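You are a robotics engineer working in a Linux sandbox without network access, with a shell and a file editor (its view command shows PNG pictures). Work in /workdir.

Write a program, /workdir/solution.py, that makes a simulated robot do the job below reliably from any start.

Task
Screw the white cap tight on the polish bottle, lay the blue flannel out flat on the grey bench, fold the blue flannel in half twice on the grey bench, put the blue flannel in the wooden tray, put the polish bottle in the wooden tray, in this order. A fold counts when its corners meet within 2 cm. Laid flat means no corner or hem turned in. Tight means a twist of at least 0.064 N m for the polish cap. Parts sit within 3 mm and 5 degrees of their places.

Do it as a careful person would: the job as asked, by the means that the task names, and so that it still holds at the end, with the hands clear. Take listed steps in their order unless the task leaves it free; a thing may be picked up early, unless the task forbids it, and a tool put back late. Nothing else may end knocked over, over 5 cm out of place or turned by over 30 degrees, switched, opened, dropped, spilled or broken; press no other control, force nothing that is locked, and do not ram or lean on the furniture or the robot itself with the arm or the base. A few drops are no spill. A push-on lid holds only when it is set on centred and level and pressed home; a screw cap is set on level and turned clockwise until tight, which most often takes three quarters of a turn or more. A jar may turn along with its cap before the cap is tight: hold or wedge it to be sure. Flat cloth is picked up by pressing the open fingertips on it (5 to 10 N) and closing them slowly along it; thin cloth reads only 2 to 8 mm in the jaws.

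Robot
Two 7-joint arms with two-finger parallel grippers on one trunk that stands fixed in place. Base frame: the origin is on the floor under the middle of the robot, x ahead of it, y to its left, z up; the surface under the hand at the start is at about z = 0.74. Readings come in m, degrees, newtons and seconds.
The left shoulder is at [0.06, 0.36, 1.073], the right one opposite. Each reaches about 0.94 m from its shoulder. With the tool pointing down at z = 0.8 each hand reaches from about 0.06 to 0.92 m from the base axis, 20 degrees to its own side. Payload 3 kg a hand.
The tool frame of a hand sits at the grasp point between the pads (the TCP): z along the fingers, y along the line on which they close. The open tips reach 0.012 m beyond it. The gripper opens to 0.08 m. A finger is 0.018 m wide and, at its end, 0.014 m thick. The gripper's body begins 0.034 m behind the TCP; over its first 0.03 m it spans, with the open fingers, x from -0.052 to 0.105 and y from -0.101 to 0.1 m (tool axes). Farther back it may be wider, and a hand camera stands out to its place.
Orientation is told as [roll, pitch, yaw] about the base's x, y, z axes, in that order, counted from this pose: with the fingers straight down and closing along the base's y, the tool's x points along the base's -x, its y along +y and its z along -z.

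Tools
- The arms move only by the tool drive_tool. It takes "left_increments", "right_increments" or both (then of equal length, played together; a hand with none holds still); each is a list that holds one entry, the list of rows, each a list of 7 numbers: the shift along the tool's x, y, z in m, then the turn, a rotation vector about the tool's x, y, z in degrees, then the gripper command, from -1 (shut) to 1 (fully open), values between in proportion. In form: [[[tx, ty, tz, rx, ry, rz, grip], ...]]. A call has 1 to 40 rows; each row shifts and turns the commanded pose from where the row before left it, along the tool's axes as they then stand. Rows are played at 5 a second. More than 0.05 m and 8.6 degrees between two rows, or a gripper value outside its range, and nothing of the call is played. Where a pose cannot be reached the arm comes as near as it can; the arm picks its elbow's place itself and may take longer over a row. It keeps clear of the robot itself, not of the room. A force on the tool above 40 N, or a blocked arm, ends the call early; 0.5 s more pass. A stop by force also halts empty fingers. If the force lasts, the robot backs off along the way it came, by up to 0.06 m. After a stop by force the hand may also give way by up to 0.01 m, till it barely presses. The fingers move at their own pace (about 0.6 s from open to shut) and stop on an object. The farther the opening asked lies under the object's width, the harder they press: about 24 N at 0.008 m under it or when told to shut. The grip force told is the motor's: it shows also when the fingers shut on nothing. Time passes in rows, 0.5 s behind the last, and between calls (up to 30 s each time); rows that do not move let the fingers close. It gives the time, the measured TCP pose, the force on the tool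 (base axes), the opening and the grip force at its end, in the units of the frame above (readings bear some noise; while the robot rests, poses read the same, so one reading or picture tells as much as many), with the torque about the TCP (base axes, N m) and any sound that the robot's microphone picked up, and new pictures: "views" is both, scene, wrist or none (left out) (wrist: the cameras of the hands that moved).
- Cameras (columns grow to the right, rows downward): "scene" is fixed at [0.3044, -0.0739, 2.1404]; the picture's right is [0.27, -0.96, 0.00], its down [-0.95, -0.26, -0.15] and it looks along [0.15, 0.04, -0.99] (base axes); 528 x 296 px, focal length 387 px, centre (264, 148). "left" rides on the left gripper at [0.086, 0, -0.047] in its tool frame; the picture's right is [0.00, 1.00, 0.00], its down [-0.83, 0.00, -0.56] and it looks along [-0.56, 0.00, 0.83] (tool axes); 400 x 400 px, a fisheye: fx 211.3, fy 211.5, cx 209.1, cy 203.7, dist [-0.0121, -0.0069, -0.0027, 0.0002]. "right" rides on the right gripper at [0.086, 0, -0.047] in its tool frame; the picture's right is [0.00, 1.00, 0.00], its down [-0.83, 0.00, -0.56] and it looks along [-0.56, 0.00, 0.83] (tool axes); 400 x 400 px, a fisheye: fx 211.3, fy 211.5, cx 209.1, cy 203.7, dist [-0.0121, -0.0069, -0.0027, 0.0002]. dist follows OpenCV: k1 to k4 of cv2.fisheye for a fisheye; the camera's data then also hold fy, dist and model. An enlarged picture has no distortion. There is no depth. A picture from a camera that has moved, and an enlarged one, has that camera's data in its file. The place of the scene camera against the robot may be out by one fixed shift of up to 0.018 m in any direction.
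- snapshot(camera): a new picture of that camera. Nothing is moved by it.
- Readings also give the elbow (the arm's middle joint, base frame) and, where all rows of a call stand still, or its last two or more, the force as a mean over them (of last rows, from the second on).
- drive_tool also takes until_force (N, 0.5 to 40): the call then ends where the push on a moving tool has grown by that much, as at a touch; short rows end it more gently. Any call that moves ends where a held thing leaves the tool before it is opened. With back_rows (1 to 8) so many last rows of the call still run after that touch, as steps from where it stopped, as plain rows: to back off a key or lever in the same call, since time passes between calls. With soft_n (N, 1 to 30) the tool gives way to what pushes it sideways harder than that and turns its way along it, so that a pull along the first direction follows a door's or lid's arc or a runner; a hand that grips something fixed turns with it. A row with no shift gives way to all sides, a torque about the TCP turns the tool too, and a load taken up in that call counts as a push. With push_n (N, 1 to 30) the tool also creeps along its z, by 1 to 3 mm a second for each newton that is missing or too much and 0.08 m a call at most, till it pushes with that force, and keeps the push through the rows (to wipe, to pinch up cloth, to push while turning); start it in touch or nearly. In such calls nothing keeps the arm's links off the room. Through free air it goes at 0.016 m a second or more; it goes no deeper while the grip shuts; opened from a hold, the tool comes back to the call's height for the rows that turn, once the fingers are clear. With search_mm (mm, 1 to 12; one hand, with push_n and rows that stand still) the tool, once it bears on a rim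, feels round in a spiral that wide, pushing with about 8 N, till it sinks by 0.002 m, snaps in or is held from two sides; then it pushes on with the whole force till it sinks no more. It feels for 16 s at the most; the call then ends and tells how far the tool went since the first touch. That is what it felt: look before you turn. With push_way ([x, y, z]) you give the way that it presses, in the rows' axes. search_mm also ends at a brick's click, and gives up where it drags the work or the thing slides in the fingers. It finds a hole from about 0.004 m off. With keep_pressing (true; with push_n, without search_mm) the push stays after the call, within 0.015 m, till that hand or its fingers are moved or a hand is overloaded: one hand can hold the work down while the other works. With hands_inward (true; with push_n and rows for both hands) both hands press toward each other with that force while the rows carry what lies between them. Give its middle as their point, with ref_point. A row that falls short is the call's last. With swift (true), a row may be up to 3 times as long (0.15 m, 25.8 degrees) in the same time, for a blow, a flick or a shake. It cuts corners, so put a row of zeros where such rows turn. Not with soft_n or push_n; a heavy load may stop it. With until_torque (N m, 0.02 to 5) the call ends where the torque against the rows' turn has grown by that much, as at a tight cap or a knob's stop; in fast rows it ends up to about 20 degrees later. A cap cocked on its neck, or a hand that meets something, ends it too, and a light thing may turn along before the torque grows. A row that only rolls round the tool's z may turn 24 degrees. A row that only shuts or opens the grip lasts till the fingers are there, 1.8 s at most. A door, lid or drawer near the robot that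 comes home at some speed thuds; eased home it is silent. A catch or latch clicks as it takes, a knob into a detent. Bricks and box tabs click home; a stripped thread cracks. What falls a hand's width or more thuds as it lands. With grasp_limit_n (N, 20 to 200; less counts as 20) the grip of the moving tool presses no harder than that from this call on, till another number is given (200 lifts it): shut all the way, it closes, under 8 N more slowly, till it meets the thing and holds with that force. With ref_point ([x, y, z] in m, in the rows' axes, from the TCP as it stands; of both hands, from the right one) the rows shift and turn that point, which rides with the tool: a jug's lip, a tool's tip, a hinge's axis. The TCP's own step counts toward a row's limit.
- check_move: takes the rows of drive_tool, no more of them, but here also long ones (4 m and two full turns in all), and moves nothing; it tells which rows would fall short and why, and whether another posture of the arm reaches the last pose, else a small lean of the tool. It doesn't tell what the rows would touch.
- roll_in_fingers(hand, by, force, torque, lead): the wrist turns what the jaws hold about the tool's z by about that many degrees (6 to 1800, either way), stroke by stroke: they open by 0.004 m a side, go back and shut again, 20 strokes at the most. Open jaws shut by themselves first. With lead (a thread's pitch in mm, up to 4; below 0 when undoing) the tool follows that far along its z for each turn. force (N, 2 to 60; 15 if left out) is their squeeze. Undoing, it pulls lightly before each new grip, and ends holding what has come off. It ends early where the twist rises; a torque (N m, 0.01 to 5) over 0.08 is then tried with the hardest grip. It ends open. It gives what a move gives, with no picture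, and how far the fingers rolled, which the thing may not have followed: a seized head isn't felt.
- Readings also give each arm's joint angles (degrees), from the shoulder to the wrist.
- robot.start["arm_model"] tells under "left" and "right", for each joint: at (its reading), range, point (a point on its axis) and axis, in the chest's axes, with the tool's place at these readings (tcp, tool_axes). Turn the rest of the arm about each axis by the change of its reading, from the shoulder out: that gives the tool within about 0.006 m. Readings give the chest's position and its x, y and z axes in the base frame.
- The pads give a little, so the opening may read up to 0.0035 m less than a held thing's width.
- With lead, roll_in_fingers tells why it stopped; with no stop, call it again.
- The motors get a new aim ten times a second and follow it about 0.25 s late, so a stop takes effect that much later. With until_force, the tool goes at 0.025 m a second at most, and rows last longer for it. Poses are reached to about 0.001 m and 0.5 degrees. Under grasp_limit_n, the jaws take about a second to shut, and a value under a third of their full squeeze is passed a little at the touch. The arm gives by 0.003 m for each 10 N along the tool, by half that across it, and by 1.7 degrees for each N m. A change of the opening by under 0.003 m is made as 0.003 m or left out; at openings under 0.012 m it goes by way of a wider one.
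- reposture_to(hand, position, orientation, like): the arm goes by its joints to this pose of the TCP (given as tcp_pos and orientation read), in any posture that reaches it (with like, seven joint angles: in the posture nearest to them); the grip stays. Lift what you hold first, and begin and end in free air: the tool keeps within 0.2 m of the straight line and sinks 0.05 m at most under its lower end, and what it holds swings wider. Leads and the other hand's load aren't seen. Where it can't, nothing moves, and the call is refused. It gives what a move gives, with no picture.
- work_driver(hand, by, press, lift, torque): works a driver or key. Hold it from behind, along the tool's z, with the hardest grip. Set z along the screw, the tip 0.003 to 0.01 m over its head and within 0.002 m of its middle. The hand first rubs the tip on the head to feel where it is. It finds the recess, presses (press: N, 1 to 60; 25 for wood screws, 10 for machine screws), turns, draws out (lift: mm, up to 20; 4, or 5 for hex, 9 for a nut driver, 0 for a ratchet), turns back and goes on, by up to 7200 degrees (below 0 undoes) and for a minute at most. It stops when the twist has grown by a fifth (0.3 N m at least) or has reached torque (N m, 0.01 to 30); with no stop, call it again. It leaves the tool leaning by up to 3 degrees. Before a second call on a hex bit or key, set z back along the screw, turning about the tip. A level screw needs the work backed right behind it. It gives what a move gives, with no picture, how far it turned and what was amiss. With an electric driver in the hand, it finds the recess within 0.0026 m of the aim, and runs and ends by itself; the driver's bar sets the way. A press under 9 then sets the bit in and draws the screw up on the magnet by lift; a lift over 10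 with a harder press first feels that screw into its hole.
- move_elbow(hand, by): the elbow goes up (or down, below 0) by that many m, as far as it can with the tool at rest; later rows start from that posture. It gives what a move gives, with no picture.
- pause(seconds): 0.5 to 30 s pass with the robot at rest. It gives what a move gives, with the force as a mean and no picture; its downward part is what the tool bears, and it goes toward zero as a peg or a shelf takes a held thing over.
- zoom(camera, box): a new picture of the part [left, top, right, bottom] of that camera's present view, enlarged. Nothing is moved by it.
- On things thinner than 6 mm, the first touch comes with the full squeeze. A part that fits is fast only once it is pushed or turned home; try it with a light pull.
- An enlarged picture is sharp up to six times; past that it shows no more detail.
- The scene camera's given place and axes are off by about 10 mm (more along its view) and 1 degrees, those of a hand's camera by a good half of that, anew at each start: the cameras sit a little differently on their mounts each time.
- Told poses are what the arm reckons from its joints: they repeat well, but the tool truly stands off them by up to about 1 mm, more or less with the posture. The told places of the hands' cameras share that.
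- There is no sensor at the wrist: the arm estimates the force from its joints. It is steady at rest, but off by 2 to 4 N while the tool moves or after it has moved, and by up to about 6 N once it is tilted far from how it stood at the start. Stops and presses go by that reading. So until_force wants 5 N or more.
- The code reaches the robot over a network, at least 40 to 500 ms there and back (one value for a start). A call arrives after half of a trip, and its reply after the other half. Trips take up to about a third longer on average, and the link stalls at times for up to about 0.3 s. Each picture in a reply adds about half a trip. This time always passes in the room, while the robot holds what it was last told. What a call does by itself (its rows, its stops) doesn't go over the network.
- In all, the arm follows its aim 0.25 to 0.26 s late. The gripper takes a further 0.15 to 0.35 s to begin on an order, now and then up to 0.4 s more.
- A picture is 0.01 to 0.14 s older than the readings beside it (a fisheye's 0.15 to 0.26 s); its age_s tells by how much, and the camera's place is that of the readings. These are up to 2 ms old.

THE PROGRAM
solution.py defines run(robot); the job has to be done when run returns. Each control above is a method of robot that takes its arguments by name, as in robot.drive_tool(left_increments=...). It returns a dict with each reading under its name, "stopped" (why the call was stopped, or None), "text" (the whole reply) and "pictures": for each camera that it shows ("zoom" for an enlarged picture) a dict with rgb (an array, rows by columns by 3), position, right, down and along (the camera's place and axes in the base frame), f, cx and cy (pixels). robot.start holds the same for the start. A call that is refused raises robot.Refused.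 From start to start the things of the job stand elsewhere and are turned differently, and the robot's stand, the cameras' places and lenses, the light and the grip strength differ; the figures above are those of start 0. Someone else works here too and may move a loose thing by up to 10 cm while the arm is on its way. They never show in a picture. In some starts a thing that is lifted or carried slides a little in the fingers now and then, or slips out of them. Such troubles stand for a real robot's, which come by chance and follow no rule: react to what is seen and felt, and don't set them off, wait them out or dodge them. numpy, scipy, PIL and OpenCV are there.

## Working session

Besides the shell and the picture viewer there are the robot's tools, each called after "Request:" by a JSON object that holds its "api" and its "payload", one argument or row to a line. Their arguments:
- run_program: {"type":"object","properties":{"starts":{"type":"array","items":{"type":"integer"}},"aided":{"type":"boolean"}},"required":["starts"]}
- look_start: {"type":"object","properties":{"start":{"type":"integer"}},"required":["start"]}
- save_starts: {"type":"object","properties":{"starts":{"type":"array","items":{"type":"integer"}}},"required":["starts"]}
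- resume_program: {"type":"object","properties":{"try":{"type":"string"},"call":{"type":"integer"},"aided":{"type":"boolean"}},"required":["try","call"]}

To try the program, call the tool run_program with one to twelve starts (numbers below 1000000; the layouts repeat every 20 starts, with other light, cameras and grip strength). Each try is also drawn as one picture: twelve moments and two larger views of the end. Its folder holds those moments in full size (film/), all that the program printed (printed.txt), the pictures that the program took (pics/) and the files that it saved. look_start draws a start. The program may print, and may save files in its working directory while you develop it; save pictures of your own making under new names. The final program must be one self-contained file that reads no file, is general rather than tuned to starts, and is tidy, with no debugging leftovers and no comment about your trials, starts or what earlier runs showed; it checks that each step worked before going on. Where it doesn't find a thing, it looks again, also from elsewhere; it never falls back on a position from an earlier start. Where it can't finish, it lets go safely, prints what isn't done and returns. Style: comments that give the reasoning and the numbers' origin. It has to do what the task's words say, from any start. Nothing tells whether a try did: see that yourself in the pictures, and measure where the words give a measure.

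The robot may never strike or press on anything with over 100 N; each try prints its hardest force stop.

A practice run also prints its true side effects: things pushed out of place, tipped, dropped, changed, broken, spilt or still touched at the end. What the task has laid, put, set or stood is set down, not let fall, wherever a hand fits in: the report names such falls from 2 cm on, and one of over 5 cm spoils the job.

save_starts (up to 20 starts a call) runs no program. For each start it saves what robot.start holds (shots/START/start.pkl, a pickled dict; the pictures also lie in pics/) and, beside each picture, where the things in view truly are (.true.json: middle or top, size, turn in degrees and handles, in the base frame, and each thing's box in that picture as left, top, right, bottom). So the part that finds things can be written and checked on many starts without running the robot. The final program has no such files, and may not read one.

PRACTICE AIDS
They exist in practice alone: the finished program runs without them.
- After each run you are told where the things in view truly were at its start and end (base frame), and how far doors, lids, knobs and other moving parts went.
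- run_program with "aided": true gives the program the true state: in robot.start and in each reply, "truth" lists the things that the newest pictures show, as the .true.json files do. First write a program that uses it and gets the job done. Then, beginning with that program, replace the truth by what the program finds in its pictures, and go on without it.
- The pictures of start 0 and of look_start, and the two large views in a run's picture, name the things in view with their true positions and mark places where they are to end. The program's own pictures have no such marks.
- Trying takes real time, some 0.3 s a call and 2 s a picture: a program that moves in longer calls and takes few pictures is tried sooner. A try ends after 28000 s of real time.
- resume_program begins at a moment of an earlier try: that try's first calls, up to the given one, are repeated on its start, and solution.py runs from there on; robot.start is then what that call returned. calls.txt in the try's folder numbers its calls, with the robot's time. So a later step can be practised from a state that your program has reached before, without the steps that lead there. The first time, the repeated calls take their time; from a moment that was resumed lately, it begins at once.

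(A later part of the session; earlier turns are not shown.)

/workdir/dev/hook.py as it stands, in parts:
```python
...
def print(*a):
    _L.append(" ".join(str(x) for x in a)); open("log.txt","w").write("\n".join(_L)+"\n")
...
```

Request:
{"api": "run_program", "payload": {
  "starts": [840,841,842,843,845,846,848,850,851,852,856,859],
  "aided": true
}}

```text
start 840: the program ran to its end; ended at 381 s after 164 calls; force stops 0; side effects: none; picture: runs/061_start840/film.png
truly, at the start (base frame, m): polish bottle middle [0.394, -0.174, 0.792], turned -141.0 degrees; polish cap middle [0.394, -0.019, 0.748], turned 93.0 degrees; blue flannel middle [0.525, -0.335, 0.76], its own corners [[0.427, -0.298, 0.741], [0.526, -0.342, 0.741], [0.657, -0.385, 0.745], [0.472, -0.205, 0.742]], 30% lying open; grey bench top [0.745, 0.118, 0.74], turned -90.0 degrees; care tray top [0.637, -0.014, 0.745], turned -102.0 degrees; white power plug middle [0.463, 0.181, 0.745], turned -168.0 degrees; black power plug middle [0.513, 0.188, 0.745], turned -170.0 degrees; orange patch plug middle [0.413, 0.222, 0.746], turned -160.0 degrees; wooden tray middle [0.637, -0.014, 0.752], turned -102.0 degrees; white power lead middle [0.463, 0.29, 0.742]; orange patch lead middle [0.413, 0.325, 0.743]; blue patch plug middle [0.363, 0.305, 0.746], turned -162.0 degrees; black power lead middle [0.513, 0.34, 0.742]; white power plug middle [0.463, 0.399, 0.745], turned -167.0 degrees
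truly, at the end (base frame, m): polish bottle middle [0.744, 0.015, 0.797], turned 9.0 degrees; polish cap middle [0.744, 0.015, 0.845], turned -162.0 degrees; blue flannel middle [0.525, -0.334, 0.759], its own corners [[0.427, -0.298, 0.741], [0.526, -0.342, 0.741], [0.657, -0.385, 0.745], [0.471, -0.203, 0.742]], 30% lying open; grey bench top [0.745, 0.118, 0.74], turned -90.0 degrees; care tray top [0.637, -0.014, 0.745], turned -102.0 degrees; wooden tray middle [0.637, -0.014, 0.752], turned -102.0 degrees; red wire reel middle [1.065, -0.015, 0.765], turned -90.0 degrees; yellow wire reel middle [1.095, -0.115, 0.765], turned -90.0 degrees; tailpiece middle [0.675, -0.765, 0.747], turned -94.0 degrees; saddle bridge middle [0.675, -0.83, 0.746], turned -85.0 degrees

start 841: the program ran to its end; ended at 1282 s after 684 calls; force stops 0; side effects: none; picture: runs/061_start841/film.png
truly, at the start (base frame, m): polish bottle middle [0.41, 0.143, 0.792], turned 175.0 degrees; polish cap middle [0.323, -0.166, 0.748], turned -79.0 degrees; blue flannel middle [0.58, -0.366, 0.763], its own corners [[0.465, -0.386, 0.742], [0.584, -0.436, 0.741], [0.711, -0.37, 0.742], [0.541, -0.248, 0.742]], 26% lying open; grey bench top [0.745, 0.118, 0.74], turned -90.0 degrees; care tray top [0.617, 0.022, 0.745], turned -88.0 degrees; black power plug middle [0.513, 0.188, 0.745], turned -170.0 degrees; white power plug middle [0.463, 0.181, 0.745], turned -168.0 degrees; orange patch plug middle [0.413, 0.222, 0.746], turned -160.0 degrees; white power lead middle [0.463, 0.29, 0.742]; black power lead middle [0.513, 0.34, 0.742]; wooden tray middle [0.617, 0.022, 0.752], turned -88.0 degrees; orange patch lead middle [0.413, 0.325, 0.743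]; blue patch plug middle [0.363, 0.305, 0.746], turned -162.0 degrees; white power plug middle [0.463, 0.399, 0.745], turned -167.0 degrees; orange patch plug middle [0.413, 0.428, 0.746], turned -160.0 degrees; pedalboard middle [0.656, 0.485, 0.78], turned -90.0 degrees
truly, at the end (base frame, m): polish bottle middle [0.722, 0.076, 0.797], turned -36.0 degrees; polish cap middle [0.722, 0.076, 0.845], turned -64.0 degrees; blue flannel middle [0.58, -0.366, 0.763], its own corners [[0.465, -0.386, 0.742], [0.584, -0.436, 0.741], [0.711, -0.37, 0.742], [0.541, -0.248, 0.742]], 26% lying open; grey bench top [0.745, 0.118, 0.74], turned -90.0 degrees; care tray top [0.617, 0.022, 0.745], turned -88.0 degrees; wooden tray middle [0.617, 0.022, 0.752], turned -88.0 degrees; red wire reel middle [1.065, -0.015, 0.765], turned -90.0 degrees; yellow wire reel middle [1.095, -0.115, 0.765], turned -90.0 degrees; tailpiece middle [0.675, -0.765, 0.747], turned -94.0 degrees; saddle bridge middle [0.675, -0.83, 0.746], turned -85.0 degrees; black power lead middle [0.513, 0.34, 0.742]; wiring chart middle [0.884, 0.485, 0.948], turned -90.0 degrees

start 842: the program ran to its end; ended at 305 s after 115 calls; force stops 0; side effects: none; picture: runs/061_start842/film.png
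truly, at the start (base frame, m): polish bottle middle [0.516, -0.016, 0.792], turned 176.0 degrees; polish cap middle [0.501, 0.063, 0.748], turned 168.0 degrees; blue flannel middle [0.626, -0.328, 0.762], its own corners [[0.529, -0.381, 0.741], [0.64, -0.357, 0.741], [0.775, -0.292, 0.741], [0.554, -0.227, 0.741]], 30% lying open; grey bench top [0.795, 0.168, 0.74], turned -90.0 degrees; care tray top [0.748, 0.082, 0.745], turned -91.0 degrees; black power plug middle [0.563, 0.238, 0.745], turned -170.0 degrees; white power plug middle [0.513, 0.231, 0.745], turned -168.0 degrees; white power lead middle [0.513, 0.34, 0.742]; black power lead middle [0.563, 0.39, 0.742]; orange patch plug middle [0.463, 0.272, 0.746], turned -160.0 degrees; wooden tray middle [0.748, 0.082, 0.752], turned -91.0 degrees; orange patch lead middle [0.463, 0.375, 0.743]; white power plug middle [0.513, 0.449, 0.745], turned -167.0 degrees; blue patch plug middle [0.413, 0.355, 0.746], turned -162.0 degrees; pedalboard middle [0.706, 0.535, 0.78], turned -90.0 degrees; orange patch plug middle [0.463, 0.478, 0.746], turned -160.0 degrees
truly, at the end (base frame, m): polish bottle middle [0.85, 0.13, 0.797], turned -40.0 degrees; polish cap middle [0.85, 0.13, 0.845], turned -144.0 degrees; blue flannel middle [0.626, -0.328, 0.762], its own corners [[0.529, -0.381, 0.741], [0.64, -0.357, 0.741], [0.775, -0.292, 0.741], [0.554, -0.227, 0.741]], 30% lying open; grey bench top [0.795, 0.168, 0.74], turned -90.0 degrees; care tray top [0.748, 0.082, 0.745], turned -91.0 degrees; wooden tray middle [0.748, 0.082, 0.752], turned -91.0 degrees; red wire reel middle [1.115, 0.035, 0.765], turned -90.0 degrees; black power lead middle [0.563, 0.39, 0.742]; wiring chart middle [0.933, 0.535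, 0.948], turned -90.0 degrees; yellow wire reel middle [1.145, -0.065, 0.765], turned -90.0 degrees; orange patch plug middle [0.463, 0.272, 0.746], turned -160.0 degrees; tailpiece middle [0.725, -0.715, 0.747], turned -94.0 degrees; pedalboard middle [0.706, 0.535, 0.78], turned -90.0 degrees; saddle bridge middle [0.725, -0.78, 0.746], turned -85.0 degrees

start 843: the program ran to its end; ended at 240 s after 107 calls; force stops 0; side effects: none; picture: runs/061_start843/film.png
truly, at the start (base frame, m): polish bottle middle [0.44, 0.303, 0.792], turned -131.0 degrees; polish cap middle [0.459, -0.03, 0.748], turned -88.0 degrees; blue flannel middle [0.628, -0.258, 0.763], its own corners [[0.536, -0.249, 0.741], [0.633, -0.282, 0.741], [0.773, -0.258, 0.741], [0.571, -0.129, 0.742]], 29% lying open; grey bench top [0.845, 0.218, 0.74], turned -90.0 degrees; care tray top [0.712, 0.104, 0.745], turned -87.0 degrees; orange patch plug middle [0.513, 0.322, 0.746], turned -160.0 degrees; white power plug middle [0.563, 0.281, 0.745], turned -168.0 degrees; blue patch plug middle [0.463, 0.405, 0.746], turned -162.0 degrees; white power lead middle [0.563, 0.39, 0.742]; orange patch lead middle [0.513, 0.425, 0.743]; black power plug middle [0.613, 0.288, 0.745], turned -170.0 degrees; black power lead middle [0.613, 0.44, 0.742]; white power plug middle [0.563, 0.499, 0.745], turned -167.0 degrees; orange patch plug middle [0.513, 0.528, 0.746], turned -160.0 degrees
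truly, at the end (base frame, m): polish bottle middle [0.813, 0.157, 0.797], turned 13.0 degrees; polish cap middle [0.813, 0.157, 0.845], turned -126.0 degrees; blue flannel middle [0.628, -0.258, 0.763], its own corners [[0.536, -0.249, 0.741], [0.633, -0.282, 0.741], [0.773, -0.258, 0.741], [0.571, -0.129, 0.742]], 29% lying open; grey bench top [0.845, 0.218, 0.74], turned -90.0 degrees; care tray top [0.712, 0.104, 0.745], turned -87.0 degrees; wooden tray middle [0.712, 0.104, 0.752], turned -87.0 degrees; red wire reel middle [1.165, 0.085, 0.765], turned -90.0 degrees; orange patch plug middle [0.513, 0.322, 0.746], turned -160.0 degrees; yellow wire reel middle [1.195, -0.015, 0.765], turned -90.0 degrees

start 845: the program ran to its end; ended at 260 s after 109 calls; force stops 0; side effects: none; picture: runs/061_start845/film.png
truly, at the start (base frame, m): polish bottle middle [0.4, 0.237, 0.792], turned 36.0 degrees; polish cap middle [0.41, 0.013, 0.748], turned 6.0 degrees; blue flannel middle [0.506, -0.22, 0.761], its own corners [[0.414, -0.228, 0.741], [0.495, -0.26, 0.741], [0.653, -0.213, 0.742], [0.443, -0.087, 0.741]], 26% lying open; grey bench top [0.695, 0.268, 0.74], turned -90.0 degrees; care tray top [0.633, 0.154, 0.745], turned -90.0 degrees; black power plug middle [0.463, 0.338, 0.745], turned -170.0 degrees; white power plug middle [0.413, 0.331, 0.745], turned -168.0 degrees; white power lead middle [0.413, 0.44, 0.742]; orange patch plug middle [0.363, 0.372, 0.746], turned -160.0 degrees; black power lead middle [0.463, 0.49, 0.742]; orange patch lead middle [0.363, 0.475, 0.743]; wooden tray middle [0.633, 0.154, 0.752], turned -90.0 degrees; white power plug middle [0.413, 0.549, 0.745], turned -167.0 degrees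; blue patch plug middle [0.313, 0.455, 0.746], turned -162.0 degrees; orange patch plug middle [0.363, 0.578, 0.746], turned -160.0 degrees; pedalboard middle [0.606, 0.635, 0.78], turned -90.0 degrees
truly, at the end (base frame, m): polish bottle middle [0.738, 0.204, 0.797], turned -178.0 degrees; polish cap middle [0.738, 0.204, 0.845], turned -65.0 degrees; blue flannel middle [0.506, -0.22, 0.761], its own corners [[0.414, -0.228, 0.741], [0.495, -0.26, 0.741], [0.653, -0.213, 0.742], [0.443, -0.087, 0.741]], 26% lying open; grey bench top [0.695, 0.268, 0.74], turned -90.0 degrees; care tray top [0.633, 0.153, 0.745], turned -90.0 degrees; red wire reel middle [1.015, 0.135, 0.765], turned -90.0 degrees; wooden tray middle [0.633, 0.153, 0.752], turned -90.0 degrees; yellow wire reel middle [1.045, 0.035, 0.765], turned -90.0 degrees; saddle bridge middle [0.625, -0.68, 0.746], turned -85.0 degrees; tailpiece middle [0.625, -0.615, 0.747], turned -94.0 degrees; pickup ring middle [0.745, -0.678, 0.744], turned -92.0 degrees

start 846: the program ran to its end; ended at 320 s after 139 calls; force stops 0; side effects: none; picture: runs/061_start846/film.png
truly, at the start (base frame, m): polish bottle middle [0.388, -0.249, 0.792], turned -69.0 degrees; polish cap middle [0.295, 0.136, 0.748], turned -64.0 degrees; blue flannel middle [0.446, -0.411, 0.761], its own corners [[0.353, -0.383, 0.741], [0.434, -0.452, 0.741], [0.58, -0.476, 0.741], [0.445, -0.323, 0.742]], 27% lying open; grey bench top [0.695, 0.068, 0.74], turned -90.0 degrees; care tray top [0.507, -0.062, 0.745], turned -84.0 degrees; wooden tray middle [0.507, -0.062, 0.752], turned -84.0 degrees; black power plug middle [0.463, 0.138, 0.745], turned -170.0 degrees; white power plug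 middle [0.413, 0.131, 0.745], turned -168.0 degrees; orange patch plug middle [0.363, 0.172, 0.746], turned -160.0 degrees; white power lead middle [0.413, 0.24, 0.742]
truly, at the end (base frame, m): polish bottle middle [0.608, 0.0, 0.797], turned 81.0 degrees; polish cap middle [0.608, 0.0, 0.845], turned -74.0 degrees; blue flannel middle [0.446, -0.411, 0.761], its own corners [[0.353, -0.383, 0.741], [0.434, -0.452, 0.741], [0.58, -0.476, 0.741], [0.446, -0.323, 0.742]], 27% lying open; grey bench top [0.695, 0.068, 0.74], turned -90.0 degrees; care tray top [0.506, -0.062, 0.745], turned -84.0 degrees; blue patch plug middle [0.313, 0.615, 0.746], turned -162.0 degrees; orange patch lead middle [0.363, 0.595, 0.743]; orange patch plug middle [0.363, 0.698, 0.746], turned -160.0 degrees; black power lead middle [0.413, 0.58, 0.742]; wooden tray middle [0.506, -0.062, 0.752], turned -84.0 degrees; white power lead middle [0.463, 0.63, 0.742]; orange patch plug middle [0.363, 0.492, 0.746], turned -160.0 degrees; white power plug middle [0.463, 0.521, 0.745], turned -168.0 degrees; black power plug middle [0.463, 0.138, 0.745], turned -170.0 degrees; white power plug middle [0.463, 0.739, 0.745], turned -167.0 degrees; blue patch lead middle [0.313, 0.435, 0.743]

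start 848: the program ran to its end; ended at 416 s after 163 calls; force stops 0; side effects: none; picture: runs/061_start848/film.png
truly, at the start (base frame, m): polish bottle middle [0.403, 0.234, 0.792], turned 45.0 degrees; polish cap middle [0.438, 0.05, 0.748], turned -119.0 degrees; blue flannel middle [0.472, -0.076, 0.764], its own corners [[0.365, -0.058, 0.741], [0.463, -0.117, 0.745], [0.582, -0.109, 0.741], [0.419, 0.05, 0.759]], 26% lying open; grey bench top [0.695, 0.368, 0.74], turned -90.0 degrees; care tray top [0.619, 0.265, 0.745], turned -88.0 degrees; white power plug middle [0.413, 0.431, 0.745], turned -168.0 degrees; black power plug middle [0.463, 0.438, 0.745], turned -170.0 degrees; orange patch plug middle [0.363, 0.472, 0.746], turned -160.0 degrees; wooden tray middle [0.619, 0.265, 0.752], turned -88.0 degrees; white power lead middle [0.413, 0.54, 0.742]; orange patch lead middle [0.363, 0.575, 0.743]; blue patch plug middle [0.313, 0.555, 0.746], turned -162.0 degrees; black power lead middle [0.463, 0.59, 0.742]
truly, at the end (base frame, m): polish bottle middle [0.727, 0.316, 0.797], turned -161.0 degrees; polish cap middle [0.727, 0.316, 0.845], turned 19.0 degrees; blue flannel middle [0.467, -0.149, 0.753], its own corners [[0.361, -0.134, 0.741], [0.46, -0.191, 0.741], [0.628, -0.11, 0.741], [0.388, -0.026, 0.742]], 32% lying open; grey bench top [0.695, 0.368, 0.74], turned -90.0 degrees; care tray top [0.619, 0.265, 0.745], turned -88.0 degrees; wooden tray middle [0.619, 0.265, 0.752], turned -88.0 degrees; red wire reel middle [1.015, 0.235, 0.765], turned -90.0 degrees; yellow wire reel middle [1.045, 0.135, 0.765], turned -90.0 degrees; saddle bridge middle [0.625, -0.58, 0.746], turned -85.0 degrees; tailpiece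 middle [0.625, -0.515, 0.747], turned -94.0 degrees; wiring chart middle [0.834, 0.735, 0.948], turned -90.0 degrees

start 850: the program ran to its end; ended at 207 s after 84 calls; force stops 0; side effects: none; picture: runs/061_start850/film.png
truly, at the start (base frame, m): polish bottle middle [0.317, 0.033, 0.792], turned -2.0 degrees; polish cap middle [0.322, -0.068, 0.748], turned -65.0 degrees; blue flannel middle [0.526, -0.468, 0.763], its own corners [[0.434, -0.427, 0.75], [0.52, -0.465, 0.741], [0.678, -0.508, 0.741], [0.493, -0.341, 0.741]], 29% lying open; grey bench top [0.695, 0.068, 0.74], turned -90.0 degrees; care tray top [0.544, -0.04, 0.745], turned -93.0 degrees; white power plug middle [0.413, 0.131, 0.745], turned -168.0 degrees; orange patch plug middle [0.363, 0.172, 0.746], turned -160.0 degrees; black power plug middle [0.463, 0.138, 0.745], turned -170.0 degrees; wooden tray middle [0.544, -0.04, 0.752], turned -93.0 degrees; white power lead middle [0.413, 0.24, 0.742]; blue patch plug middle [0.313, 0.255, 0.746], turned -162.0 degrees
truly, at the end (base frame, m): polish bottle middle [0.657, 0.004, 0.797], turned 141.0 degrees; polish cap middle [0.657, 0.004, 0.845], turned 23.0 degrees; blue flannel middle [0.526, -0.468, 0.763], its own corners [[0.434, -0.427, 0.75], [0.52, -0.465, 0.741], [0.678, -0.508, 0.741], [0.493, -0.341, 0.741]], 29% lying open; grey bench top [0.695, 0.068, 0.74], turned -90.0 degrees; care tray top [0.544, -0.04, 0.745], turned -93.0 degrees; wooden tray middle [0.544, -0.04, 0.752], turned -93.0 degrees; red wire reel middle [1.015, -0.065, 0.765], turned -90.0 degrees; yellow wire reel middle [1.045, -0.165, 0.765], turned -90.0 degrees; tailpiece middle [0.625, -0.815, 0.747], turned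 -94.0 degrees; saddle bridge middle [0.625, -0.88, 0.746], turned -85.0 degrees

start 851: the program ran to its end; ended at 808 s after 250 calls; force stops 0; side effects: none; picture: runs/061_start851/film.png
truly, at the start (base frame, m): polish bottle middle [0.545, -0.062, 0.792], turned 104.0 degrees; polish cap middle [0.501, 0.181, 0.748], turned 133.0 degrees; blue flannel middle [0.634, -0.283, 0.763], its own corners [[0.533, -0.323, 0.741], [0.627, -0.351, 0.742], [0.698, -0.315, 0.786], [0.608, -0.183, 0.741]], 24% lying open; grey bench top [0.845, 0.218, 0.74], turned -90.0 degrees; care tray top [0.766, 0.106, 0.745], turned -79.0 degrees; black power plug middle [0.613, 0.288, 0.745], turned -170.0 degrees; white power plug middle [0.563, 0.281, 0.745], turned -168.0 degrees; orange patch plug middle [0.513, 0.322, 0.746], turned -160.0 degrees; white power lead middle [0.563, 0.39, 0.742]; black power lead middle [0.613, 0.44, 0.742]; orange patch lead middle [0.513, 0.425, 0.743]; blue patch plug middle [0.463, 0.405, 0.746], turned -162.0 degrees; white power plug middle [0.563, 0.499, 0.745], turned -167.0 degrees; orange patch plug middle [0.513, 0.528, 0.746], turned -160.0 degrees; wooden tray middle [0.766, 0.106, 0.752], turned -79.0 degrees; black power plug middle [0.563, 0.578, 0.745], turned -170.0 degrees
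truly, at the end (base frame, m): polish bottle middle [0.545, -0.062, 0.792], turned 104.0 degrees; polish cap middle [0.408, 0.032, 0.752], turned -63.0 degrees; blue flannel middle [0.636, -0.4, 0.752], its own corners [[0.527, -0.438, 0.741], [0.615, -0.485, 0.741], [0.767, -0.392, 0.761], [0.54, -0.27, 0.741]], 32% lying open; grey bench top [0.845, 0.218, 0.74], turned -90.0 degrees; care tray top [0.766, 0.106, 0.745], turned -79.0 degrees; white power plug middle [0.563, 0.281, 0.745], turned -168.0 degrees; orange patch plug middle [0.513, 0.322, 0.746], turned -160.0 degrees; black power plug middle [0.613, 0.288, 0.745], turned -170.0 degrees; white power lead middle [0.563, 0.39, 0.742]; orange patch lead middle [0.513, 0.425, 0.743]; blue patch plug middle [0.463, 0.405, 0.746], turned -162.0 degrees; black power lead middle [0.613, 0.44, 0.742]; white power plug middle [0.563, 0.499, 0.745], turned -167.0 degrees; orange patch plug middle [0.513, 0.528, 0.746], turned -160.0 degrees; black power plug middle [0.563, 0.578, 0.745], turned -170.0 degrees; blue patch lead middle [0.463, 0.585, 0.743]

start 852: the program ran to its end; ended at 483 s after 240 calls; force stops 0; side effects: none; picture: runs/061_start852/film.png
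truly, at the start (base frame, m): polish bottle middle [0.501, 0.05, 0.792], turned -123.0 degrees; polish cap middle [0.529, -0.101, 0.748], turned -112.0 degrees; blue flannel middle [0.675, -0.376, 0.76], its own corners [[0.578, -0.386, 0.741], [0.66, -0.435, 0.752], [0.844, -0.366, 0.741], [0.605, -0.249, 0.741]], 31% lying open; grey bench top [0.845, 0.118, 0.74], turned -90.0 degrees; care tray top [0.751, 0.013, 0.745], turned -85.0 degrees; black power plug middle [0.613, 0.188, 0.745], turned -170.0 degrees; white power plug middle [0.563, 0.181, 0.745], turned -168.0 degrees; wooden tray middle [0.751, 0.013, 0.752], turned -85.0 degrees; orange patch plug middle [0.513, 0.222, 0.746], turned -160.0 degrees; white power lead middle [0.563, 0.29, 0.742]; black power lead middle [0.613, 0.34, 0.742]; orange patch lead middle [0.513, 0.325, 0.743]; blue patch plug middle [0.463, 0.305, 0.746], turned -162.0 degrees
truly, at the end (base frame, m): polish bottle middle [0.502, 0.05, 0.792], turned -123.0 degrees; polish cap middle [0.709, 0.008, 0.758], turned -35.0 degrees; blue flannel middle [0.675, -0.376, 0.76], its own corners [[0.578, -0.386, 0.741], [0.66, -0.435, 0.752], [0.844, -0.366, 0.741], [0.605, -0.249, 0.741]], 31% lying open; grey bench top [0.845, 0.118, 0.74], turned -90.0 degrees; care tray top [0.752, 0.012, 0.745], turned -85.0 degrees; wooden tray middle [0.752, 0.012, 0.752], turned -85.0 degrees; black power plug middle [0.613, 0.188, 0.745], turned -170.0 degrees; white power plug middle [0.563, 0.181, 0.745], turned -168.0 degrees; orange patch plug middle [0.513, 0.222, 0.746], turned -160.0 degrees; black power lead middle [0.613, 0.34, 0.742]; blue patch plug middle [0.463, 0.305, 0.746], turned -162.0 degrees

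start 856: the program ran to its end; ended at 499 s after 214 calls; force stops 0; side effects: none; picture: runs/061_start856/film.png
truly, at the start (base frame, m): polish bottle middle [0.49, 0.028, 0.792], turned -33.0 degrees; polish cap middle [0.463, -0.165, 0.748], turned 167.0 degrees; blue flannel middle [0.707, -0.456, 0.761], its own corners [[0.611, -0.439, 0.741], [0.69, -0.506, 0.741], [0.854, -0.495, 0.741], [0.699, -0.363, 0.741]], 30% lying open; grey bench top [0.845, 0.018, 0.74], turned -90.0 degrees; care tray top [0.701, -0.092, 0.745], turned -92.0 degrees; orange patch plug middle [0.513, 0.122, 0.746], turned -160.0 degrees; white power plug middle [0.563, 0.081, 0.745], turned -168.0 degrees; black power plug middle [0.613, 0.088, 0.745], turned -170.0 degrees; white power lead middle [0.563, 0.19, 0.742]; orange patch lead middle [0.513, 0.225, 0.743]; blue patch plug middle [0.463, 0.205, 0.746], turned -162.0 degrees; black power lead middle [0.613, 0.24, 0.742]; white power plug middle [0.563, 0.299, 0.745], turned -167.0 degrees; orange patch plug middle [0.513, 0.328, 0.746], turned -160.0 degrees; wooden tray middle [0.701, -0.092, 0.752], turned -92.0 degrees; black power plug middle [0.563, 0.378, 0.745], turned -170.0 degrees
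truly, at the end (base frame, m): polish bottle middle [0.809, -0.044, 0.797], turned 112.0 degrees; polish cap middle [0.809, -0.044, 0.845], turned 97.0 degrees; blue flannel middle [0.707, -0.456, 0.761], its own corners [[0.611, -0.439, 0.741], [0.69, -0.506, 0.741], [0.854, -0.495, 0.741], [0.699, -0.363, 0.741]], 30% lying open; grey bench top [0.845, 0.018, 0.74], turned -90.0 degrees; care tray top [0.701, -0.092, 0.745], turned -92.0 degrees; wooden tray middle [0.701, -0.092, 0.752], turned -92.0 degrees; blue patch plug middle [0.463, 0.565, 0.746], turned -162.0 degrees; black power plug middle [0.613, 0.088, 0.745], turned -170.0 degrees; orange patch plug middle [0.513, 0.648, 0.746], turned -160.0 degrees; orange patch lead middle [0.513, 0.545, 0.743]; white power plug middle [0.563, 0.081, 0.745], turned -168.0 degrees; black power plug middle [0.563, 0.682, 0.745], turned -170.0 degrees; black power lead middle [0.563, 0.53, 0.742]; orange patch plug middle [0.513, 0.442, 0.746], turned -160.0 degrees; blue patch lead middle [0.463, 0.385, 0.743]; white power lead middle [0.613, 0.58, 0.742]

start 859: the program ran to its end; ended at 308 s after 108 calls; force stops 2, the hardest at 40 N; side effects: none; picture: runs/061_start859/film.png
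truly, at the start (base frame, m): polish bottle middle [0.439, -0.214, 0.792], turned 175.0 degrees; polish cap middle [0.428, 0.149, 0.748], turned 65.0 degrees; blue flannel middle [0.679, -0.34, 0.762], its own corners [[0.573, -0.323, 0.741], [0.671, -0.38, 0.741], [0.821, -0.38, 0.741], [0.64, -0.197, 0.741]], 27% lying open; grey bench top [0.795, 0.118, 0.74], turned -90.0 degrees; care tray top [0.619, -0.018, 0.745], turned -91.0 degrees; white power plug middle [0.513, 0.181, 0.745], turned -168.0 degrees; black power plug middle [0.563, 0.188, 0.745], turned -170.0 degrees; orange patch plug middle [0.463, 0.222, 0.746], turned -160.0 degrees; white power lead middle [0.513, 0.29, 0.742]; wooden tray middle [0.619, -0.018, 0.752], turned -91.0 degrees; orange patch lead middle [0.463, 0.325, 0.743]; black power lead middle [0.563, 0.34, 0.742]; blue patch plug middle [0.413, 0.305, 0.746], turned -162.0 degrees; white power plug middle [0.513, 0.399, 0.745], turned -167.0 degrees; orange patch plug middle [0.463, 0.428, 0.746], turned -160.0 degrees
truly, at the end (base frame, m): polish bottle middle [0.727, 0.032, 0.797], turned -30.0 degrees; polish cap middle [0.727, 0.032, 0.845], turned 120.0 degrees; blue flannel middle [0.679, -0.34, 0.762], its own corners [[0.573, -0.323, 0.741], [0.671, -0.38, 0.741], [0.821, -0.38, 0.741], [0.64, -0.197, 0.741]], 27% lying open; grey bench top [0.795, 0.118, 0.74], turned -90.0 degrees; care tray top [0.619, -0.018, 0.745], turned -91.0 degrees; wooden tray middle [0.619, -0.018, 0.752], turned -91.0 degrees; red wire reel middle [1.115, -0.015, 0.765], turned -90.0 degrees; orange patch plug middle [0.463, 0.222, 0.746], turned -160.0 degrees; white power lead middle [0.513, 0.29, 0.742]; yellow wire reel middle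 [1.145, -0.115, 0.765], turned -90.0 degrees; black power lead middle [0.563, 0.34, 0.742]; tailpiece middle [0.725, -0.765, 0.747], turned -94.0 degrees
```

```bash
cd /workdir && cat > dev/cl.py <<'E'
import sys,glob,re,ast
for d in sorted(glob.glob('runs/'+sys.argv[1])):
    o=[]
    for l in open(d+'/log.txt'):
        if l.startswith('# lie'):
            m=re.match(r"# lie (\[.*?\]) (\w+) (\S+) (.*)",l); t=ast.literal_eval(m[4]) or {}
            o.append('L%s%s/%s'%(m[1].replace(' ',''),'U' if m[2]=='True' else 'H' if m[3]=='None' else 'S%d'%float(m[3]),t.get('tilt')))
        elif l.startswith('T set'):
            n=[float(x) for x in re.findall(r'-?\d+\.?\d*',l)]; o.append('set(%d,%d,z%d)'%(1000*(n[0]-n[4]),1000*(n[1]-n[5]),1000*n[2]))
        elif l.startswith('T dropped'): o.append('DROP')
        elif l.startswith('# cap height'): o.append('h%.1f'%(1000*float(l.split()[-1])))
        elif l.startswith(('# trouble','FAILED','# DONE')): o.append('['+l.strip()[:60]+']')
    s=' '.join(o); print(d[-3:],s[:900])
E
python3 dev/cl.py '061*'
```

```text
840 L[22.0,22.0]U/0 DROP L[23.0,23.0]H/180 L[25.0,26.0]H/180 L[19.4,26.5]S-11/90 L[25.5,25.5]U/0 DROP L[23.0,24.0]H/179 L[25.5,26.2]H/180 L[19.6,26.7]S-11/90 L[25.0,26.0]U/0 set(1,0,z852) set(-1,1,z853) set(2,-1,z853) set(1,2,z853) set(0,-2,z852) set(-1,0,z852) set(2,1,z853) set(0,0,z844) h0.3 [# DONE]
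841 L[23.3,23.3]U/0 DROP L[26.0,27.0]U/0 DROP L[17.6,24.5]H/180 L[26.2,26.9]H/180 [# trouble the cap is not in the jaws] L[27.0,27.0]H/180 L[27.0,27.0]H/180 L[20.0,27.0]S0/90 L[26.0,26.0]U/0 set(1,5,z853) set(1,3,z853) set(-2,4,z852) set(1,2,z853) set(0,6,z852) set(1,5,z852) set(-1,3,z852) set(1,5,z852) set(2,4,z852) set(-2,5,z852) set(1,2,z852) set(0,6,z852) set(1,6,z852) set(-2,4,z853) set(0,5,z852) set(2,3,z852) set(-1,5,z852) set(0,3,z852) set(0,6,z852) set(1,6,z852) set(-1,4,z852) [# trouble the cap does not go on the bottle's neck] L[26.2,26.2]U/0 set(1,6,z853) set(2,6,z853) set(-1,7,z853) set(1,5,z852) set(1,8,z853) set(2,8,z852) set(-1,5,z852) set(0,7,z853) set(2,6,z853) set(-1,7,z852) set(1,5,z853) set(1,9,z852) set(2,7,z853) set(-1,6,z852) set(1,6,z853) set(2,6,z852) set(-1,7,z852) set(1,4,z852) set(0,8,z852) set(2,6,z852) set(0,4,z852) [# trouble the cap does not go on the bottle'
842 L[23.0,23.0]U/0 DROP L[23.0,24.0]H/180 [# trouble stopped in row 18 (right hand): the arm was blocke] L[26.0,26.0]H/180 L[19.0,26.0]S0/90 L[26.0,26.0]U/0 set(2,-1,z852) set(0,0,z844) h1.1 [# DONE]
843 L[22.0,22.0]U/0 DROP L[26.0,26.0]H/180 L[26.3,26.9]H/180 L[19.0,27.0]S0/90 L[26.0,26.0]U/0 DROP L[22.0,23.0]U/0 set(0,-1,z844) h0.9 [# DONE]
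845 L[22.0,23.0]U/0 DROP L[26.0,26.0]U/0 DROP L[16.3,17.7]H/180 L[26.0,26.0]H/180 L[20.0,26.0]S0/90 L[25.0,26.0]U/0 set(0,0,z844) h0.4 [# DONE]
846 L[22.0,23.0]U/0 DROP L[15.8,17.0]S-69/90 L[21.0,27.0]U/90 [# trouble the jaws do not hold what they should] L[21.0,27.0]U/90 [# trouble the jaws do not hold what they should] L[20.0,26.0]S90/90 L[27.0,27.0]H/180 L[20.0,28.0]S0/90 L[26.2,26.9]U/0 set(0,0,z844) h1.1 [# DONE]
848 L[21.9,22.6]U/0 DROP L[20.9,23.8]H/180 L[27.0,27.0]H/180 L[20.0,26.0]S0/90 L[25.9,26.8]U/0 [# trouble stopped in row 13 (left hand): the held thing left] L[22.0,23.0]U/0 [# trouble stopped in row 8 (right hand): the held thing left] L[22.0,23.0]U/0 set(-1,-1,z852) set(0,-1,z853) set(-4,0,z852) set(-2,-2,z852) set(-3,0,z852) set(0,0,z844) h1.5 [# DONE]
850 L[23.0,23.0]U/0 [# trouble the cap is not where it was] L[22.0,23.0]U/0 [# trouble a pose was out of reach] [# trouble a pose was out of reach] L[22.0,23.0]U/0 set(2,1,z852) set(0,0,z844) h0.6 [# DONE]
851 L[22.0,24.0]U/0 DROP L[26.0,26.0]H/180 L[26.0,26.0]H/180 L[19.6,26.9]S11/90 L[25.0,26.0]U/0 DROP [# trouble the cap is not to be seen] h-4.3 [# trouble the cap is not to be seen] h-4.2 [# trouble the cap is not to be seen] h-4.3 [# trouble the cap is not to be seen] h-4.4 [# trouble the cap is not to be seen] h-4.6 [# trouble the cap is not to be seen] h-4.1 [# trouble the cap is not to be seen] h-4.4 [# trouble the cap is not to be seen] h-4.3 [# trouble the cap is not to be seen] h-4.4 [# trouble the cap is not to be seen] [FAILED the cap is not screwed on]
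852 L[22.0,23.0]U/0 DROP L[22.0,23.0]U/0 DROP L[23.3,24.0]H/180 L[27.6,27.6]H/180 L[27.0,27.0]H/180 L[21.7,28.1]U/90 [# trouble the jaws do not hold what they should] L[21.6,27.8]U/90 [# trouble the jaws do not hold what they should] L[21.9,27.8]U/90 [# trouble the jaws do not hold what they should] L[21.5,27.8]U/90 [# trouble the jaws do not hold what they should] L[21.3,27.9]U/90 [# trouble the jaws do not hold what they should] L[21.3,27.9]U/90 [# trouble the jaws do not hold what they should] L[21.2,28.1]U/90 [# trouble the jaws do not hold what they should] L[21.2,27.8]U/90 [# trouble the jaws do not hold what they should] L[20.9,27.8]U/90 [# trouble the jaws do not hold what they should] L[21.8,27.8]U/90 set(1,-4,z856) set(-3,-3,z856) set(1,-5,z856) set(-1,-2,z856) set(-1,-6,z856) set(-1,-5,z856) set(1,-3,z856) set(0,-4,z856) set(-4,-4,z856) set(1,-4,z856) set(-2,-2,z856) set(-1,-5,z85
856 L[22.0,23.0]U/0 DROP L[20.5,23.6]H/180 L[26.0,26.0]H/180 L[19.0,26.0]S0/90 L[25.0,26.0]U/0 DROP L[22.0,24.0]H/180 L[26.0,26.0]H/180 L[19.0,27.0]S0/90 L[25.5,26.2]U/0 set(-2,-2,z852) set(-2,-4,z852) set(-4,-1,z853) set(-3,-5,z852) set(-3,-1,z853) set(-1,-2,z852) set(-4,-4,z852) set(-2,-2,z852) set(-1,-2,z852) set(-4,-2,z852) set(-2,-4,z852) set(-1,-1,z852) set(0,-1,z852) set(-4,-2,z852) set(-2,-2,z852) set(-1,-4,z852) set(-4,-1,z853) set(-3,-5,z852) set(-2,-1,z852) set(-1,-1,z852) set(-4,-2,z852) [# trouble the cap does not go on the bottle's neck] L[26.0,26.0]U/0 set(-1,-1,z852) set(0,-2,z853) set(-3,-1,z853) set(-1,-2,z853) set(0,0,z844) h0.8 [# DONE]
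859 L[22.4,22.8]U/0 DROP L[26.0,26.0]U/0 DROP L[23.0,23.0]U/0 [# trouble stopped in row 1 (right hand): the force on the to] L[23.0,23.0]U/0 [# trouble stopped in row 1 (right hand): the force on the to] L[23.0,23.0]U/0 set(0,0,z844) h0.4 [# DONE]
```

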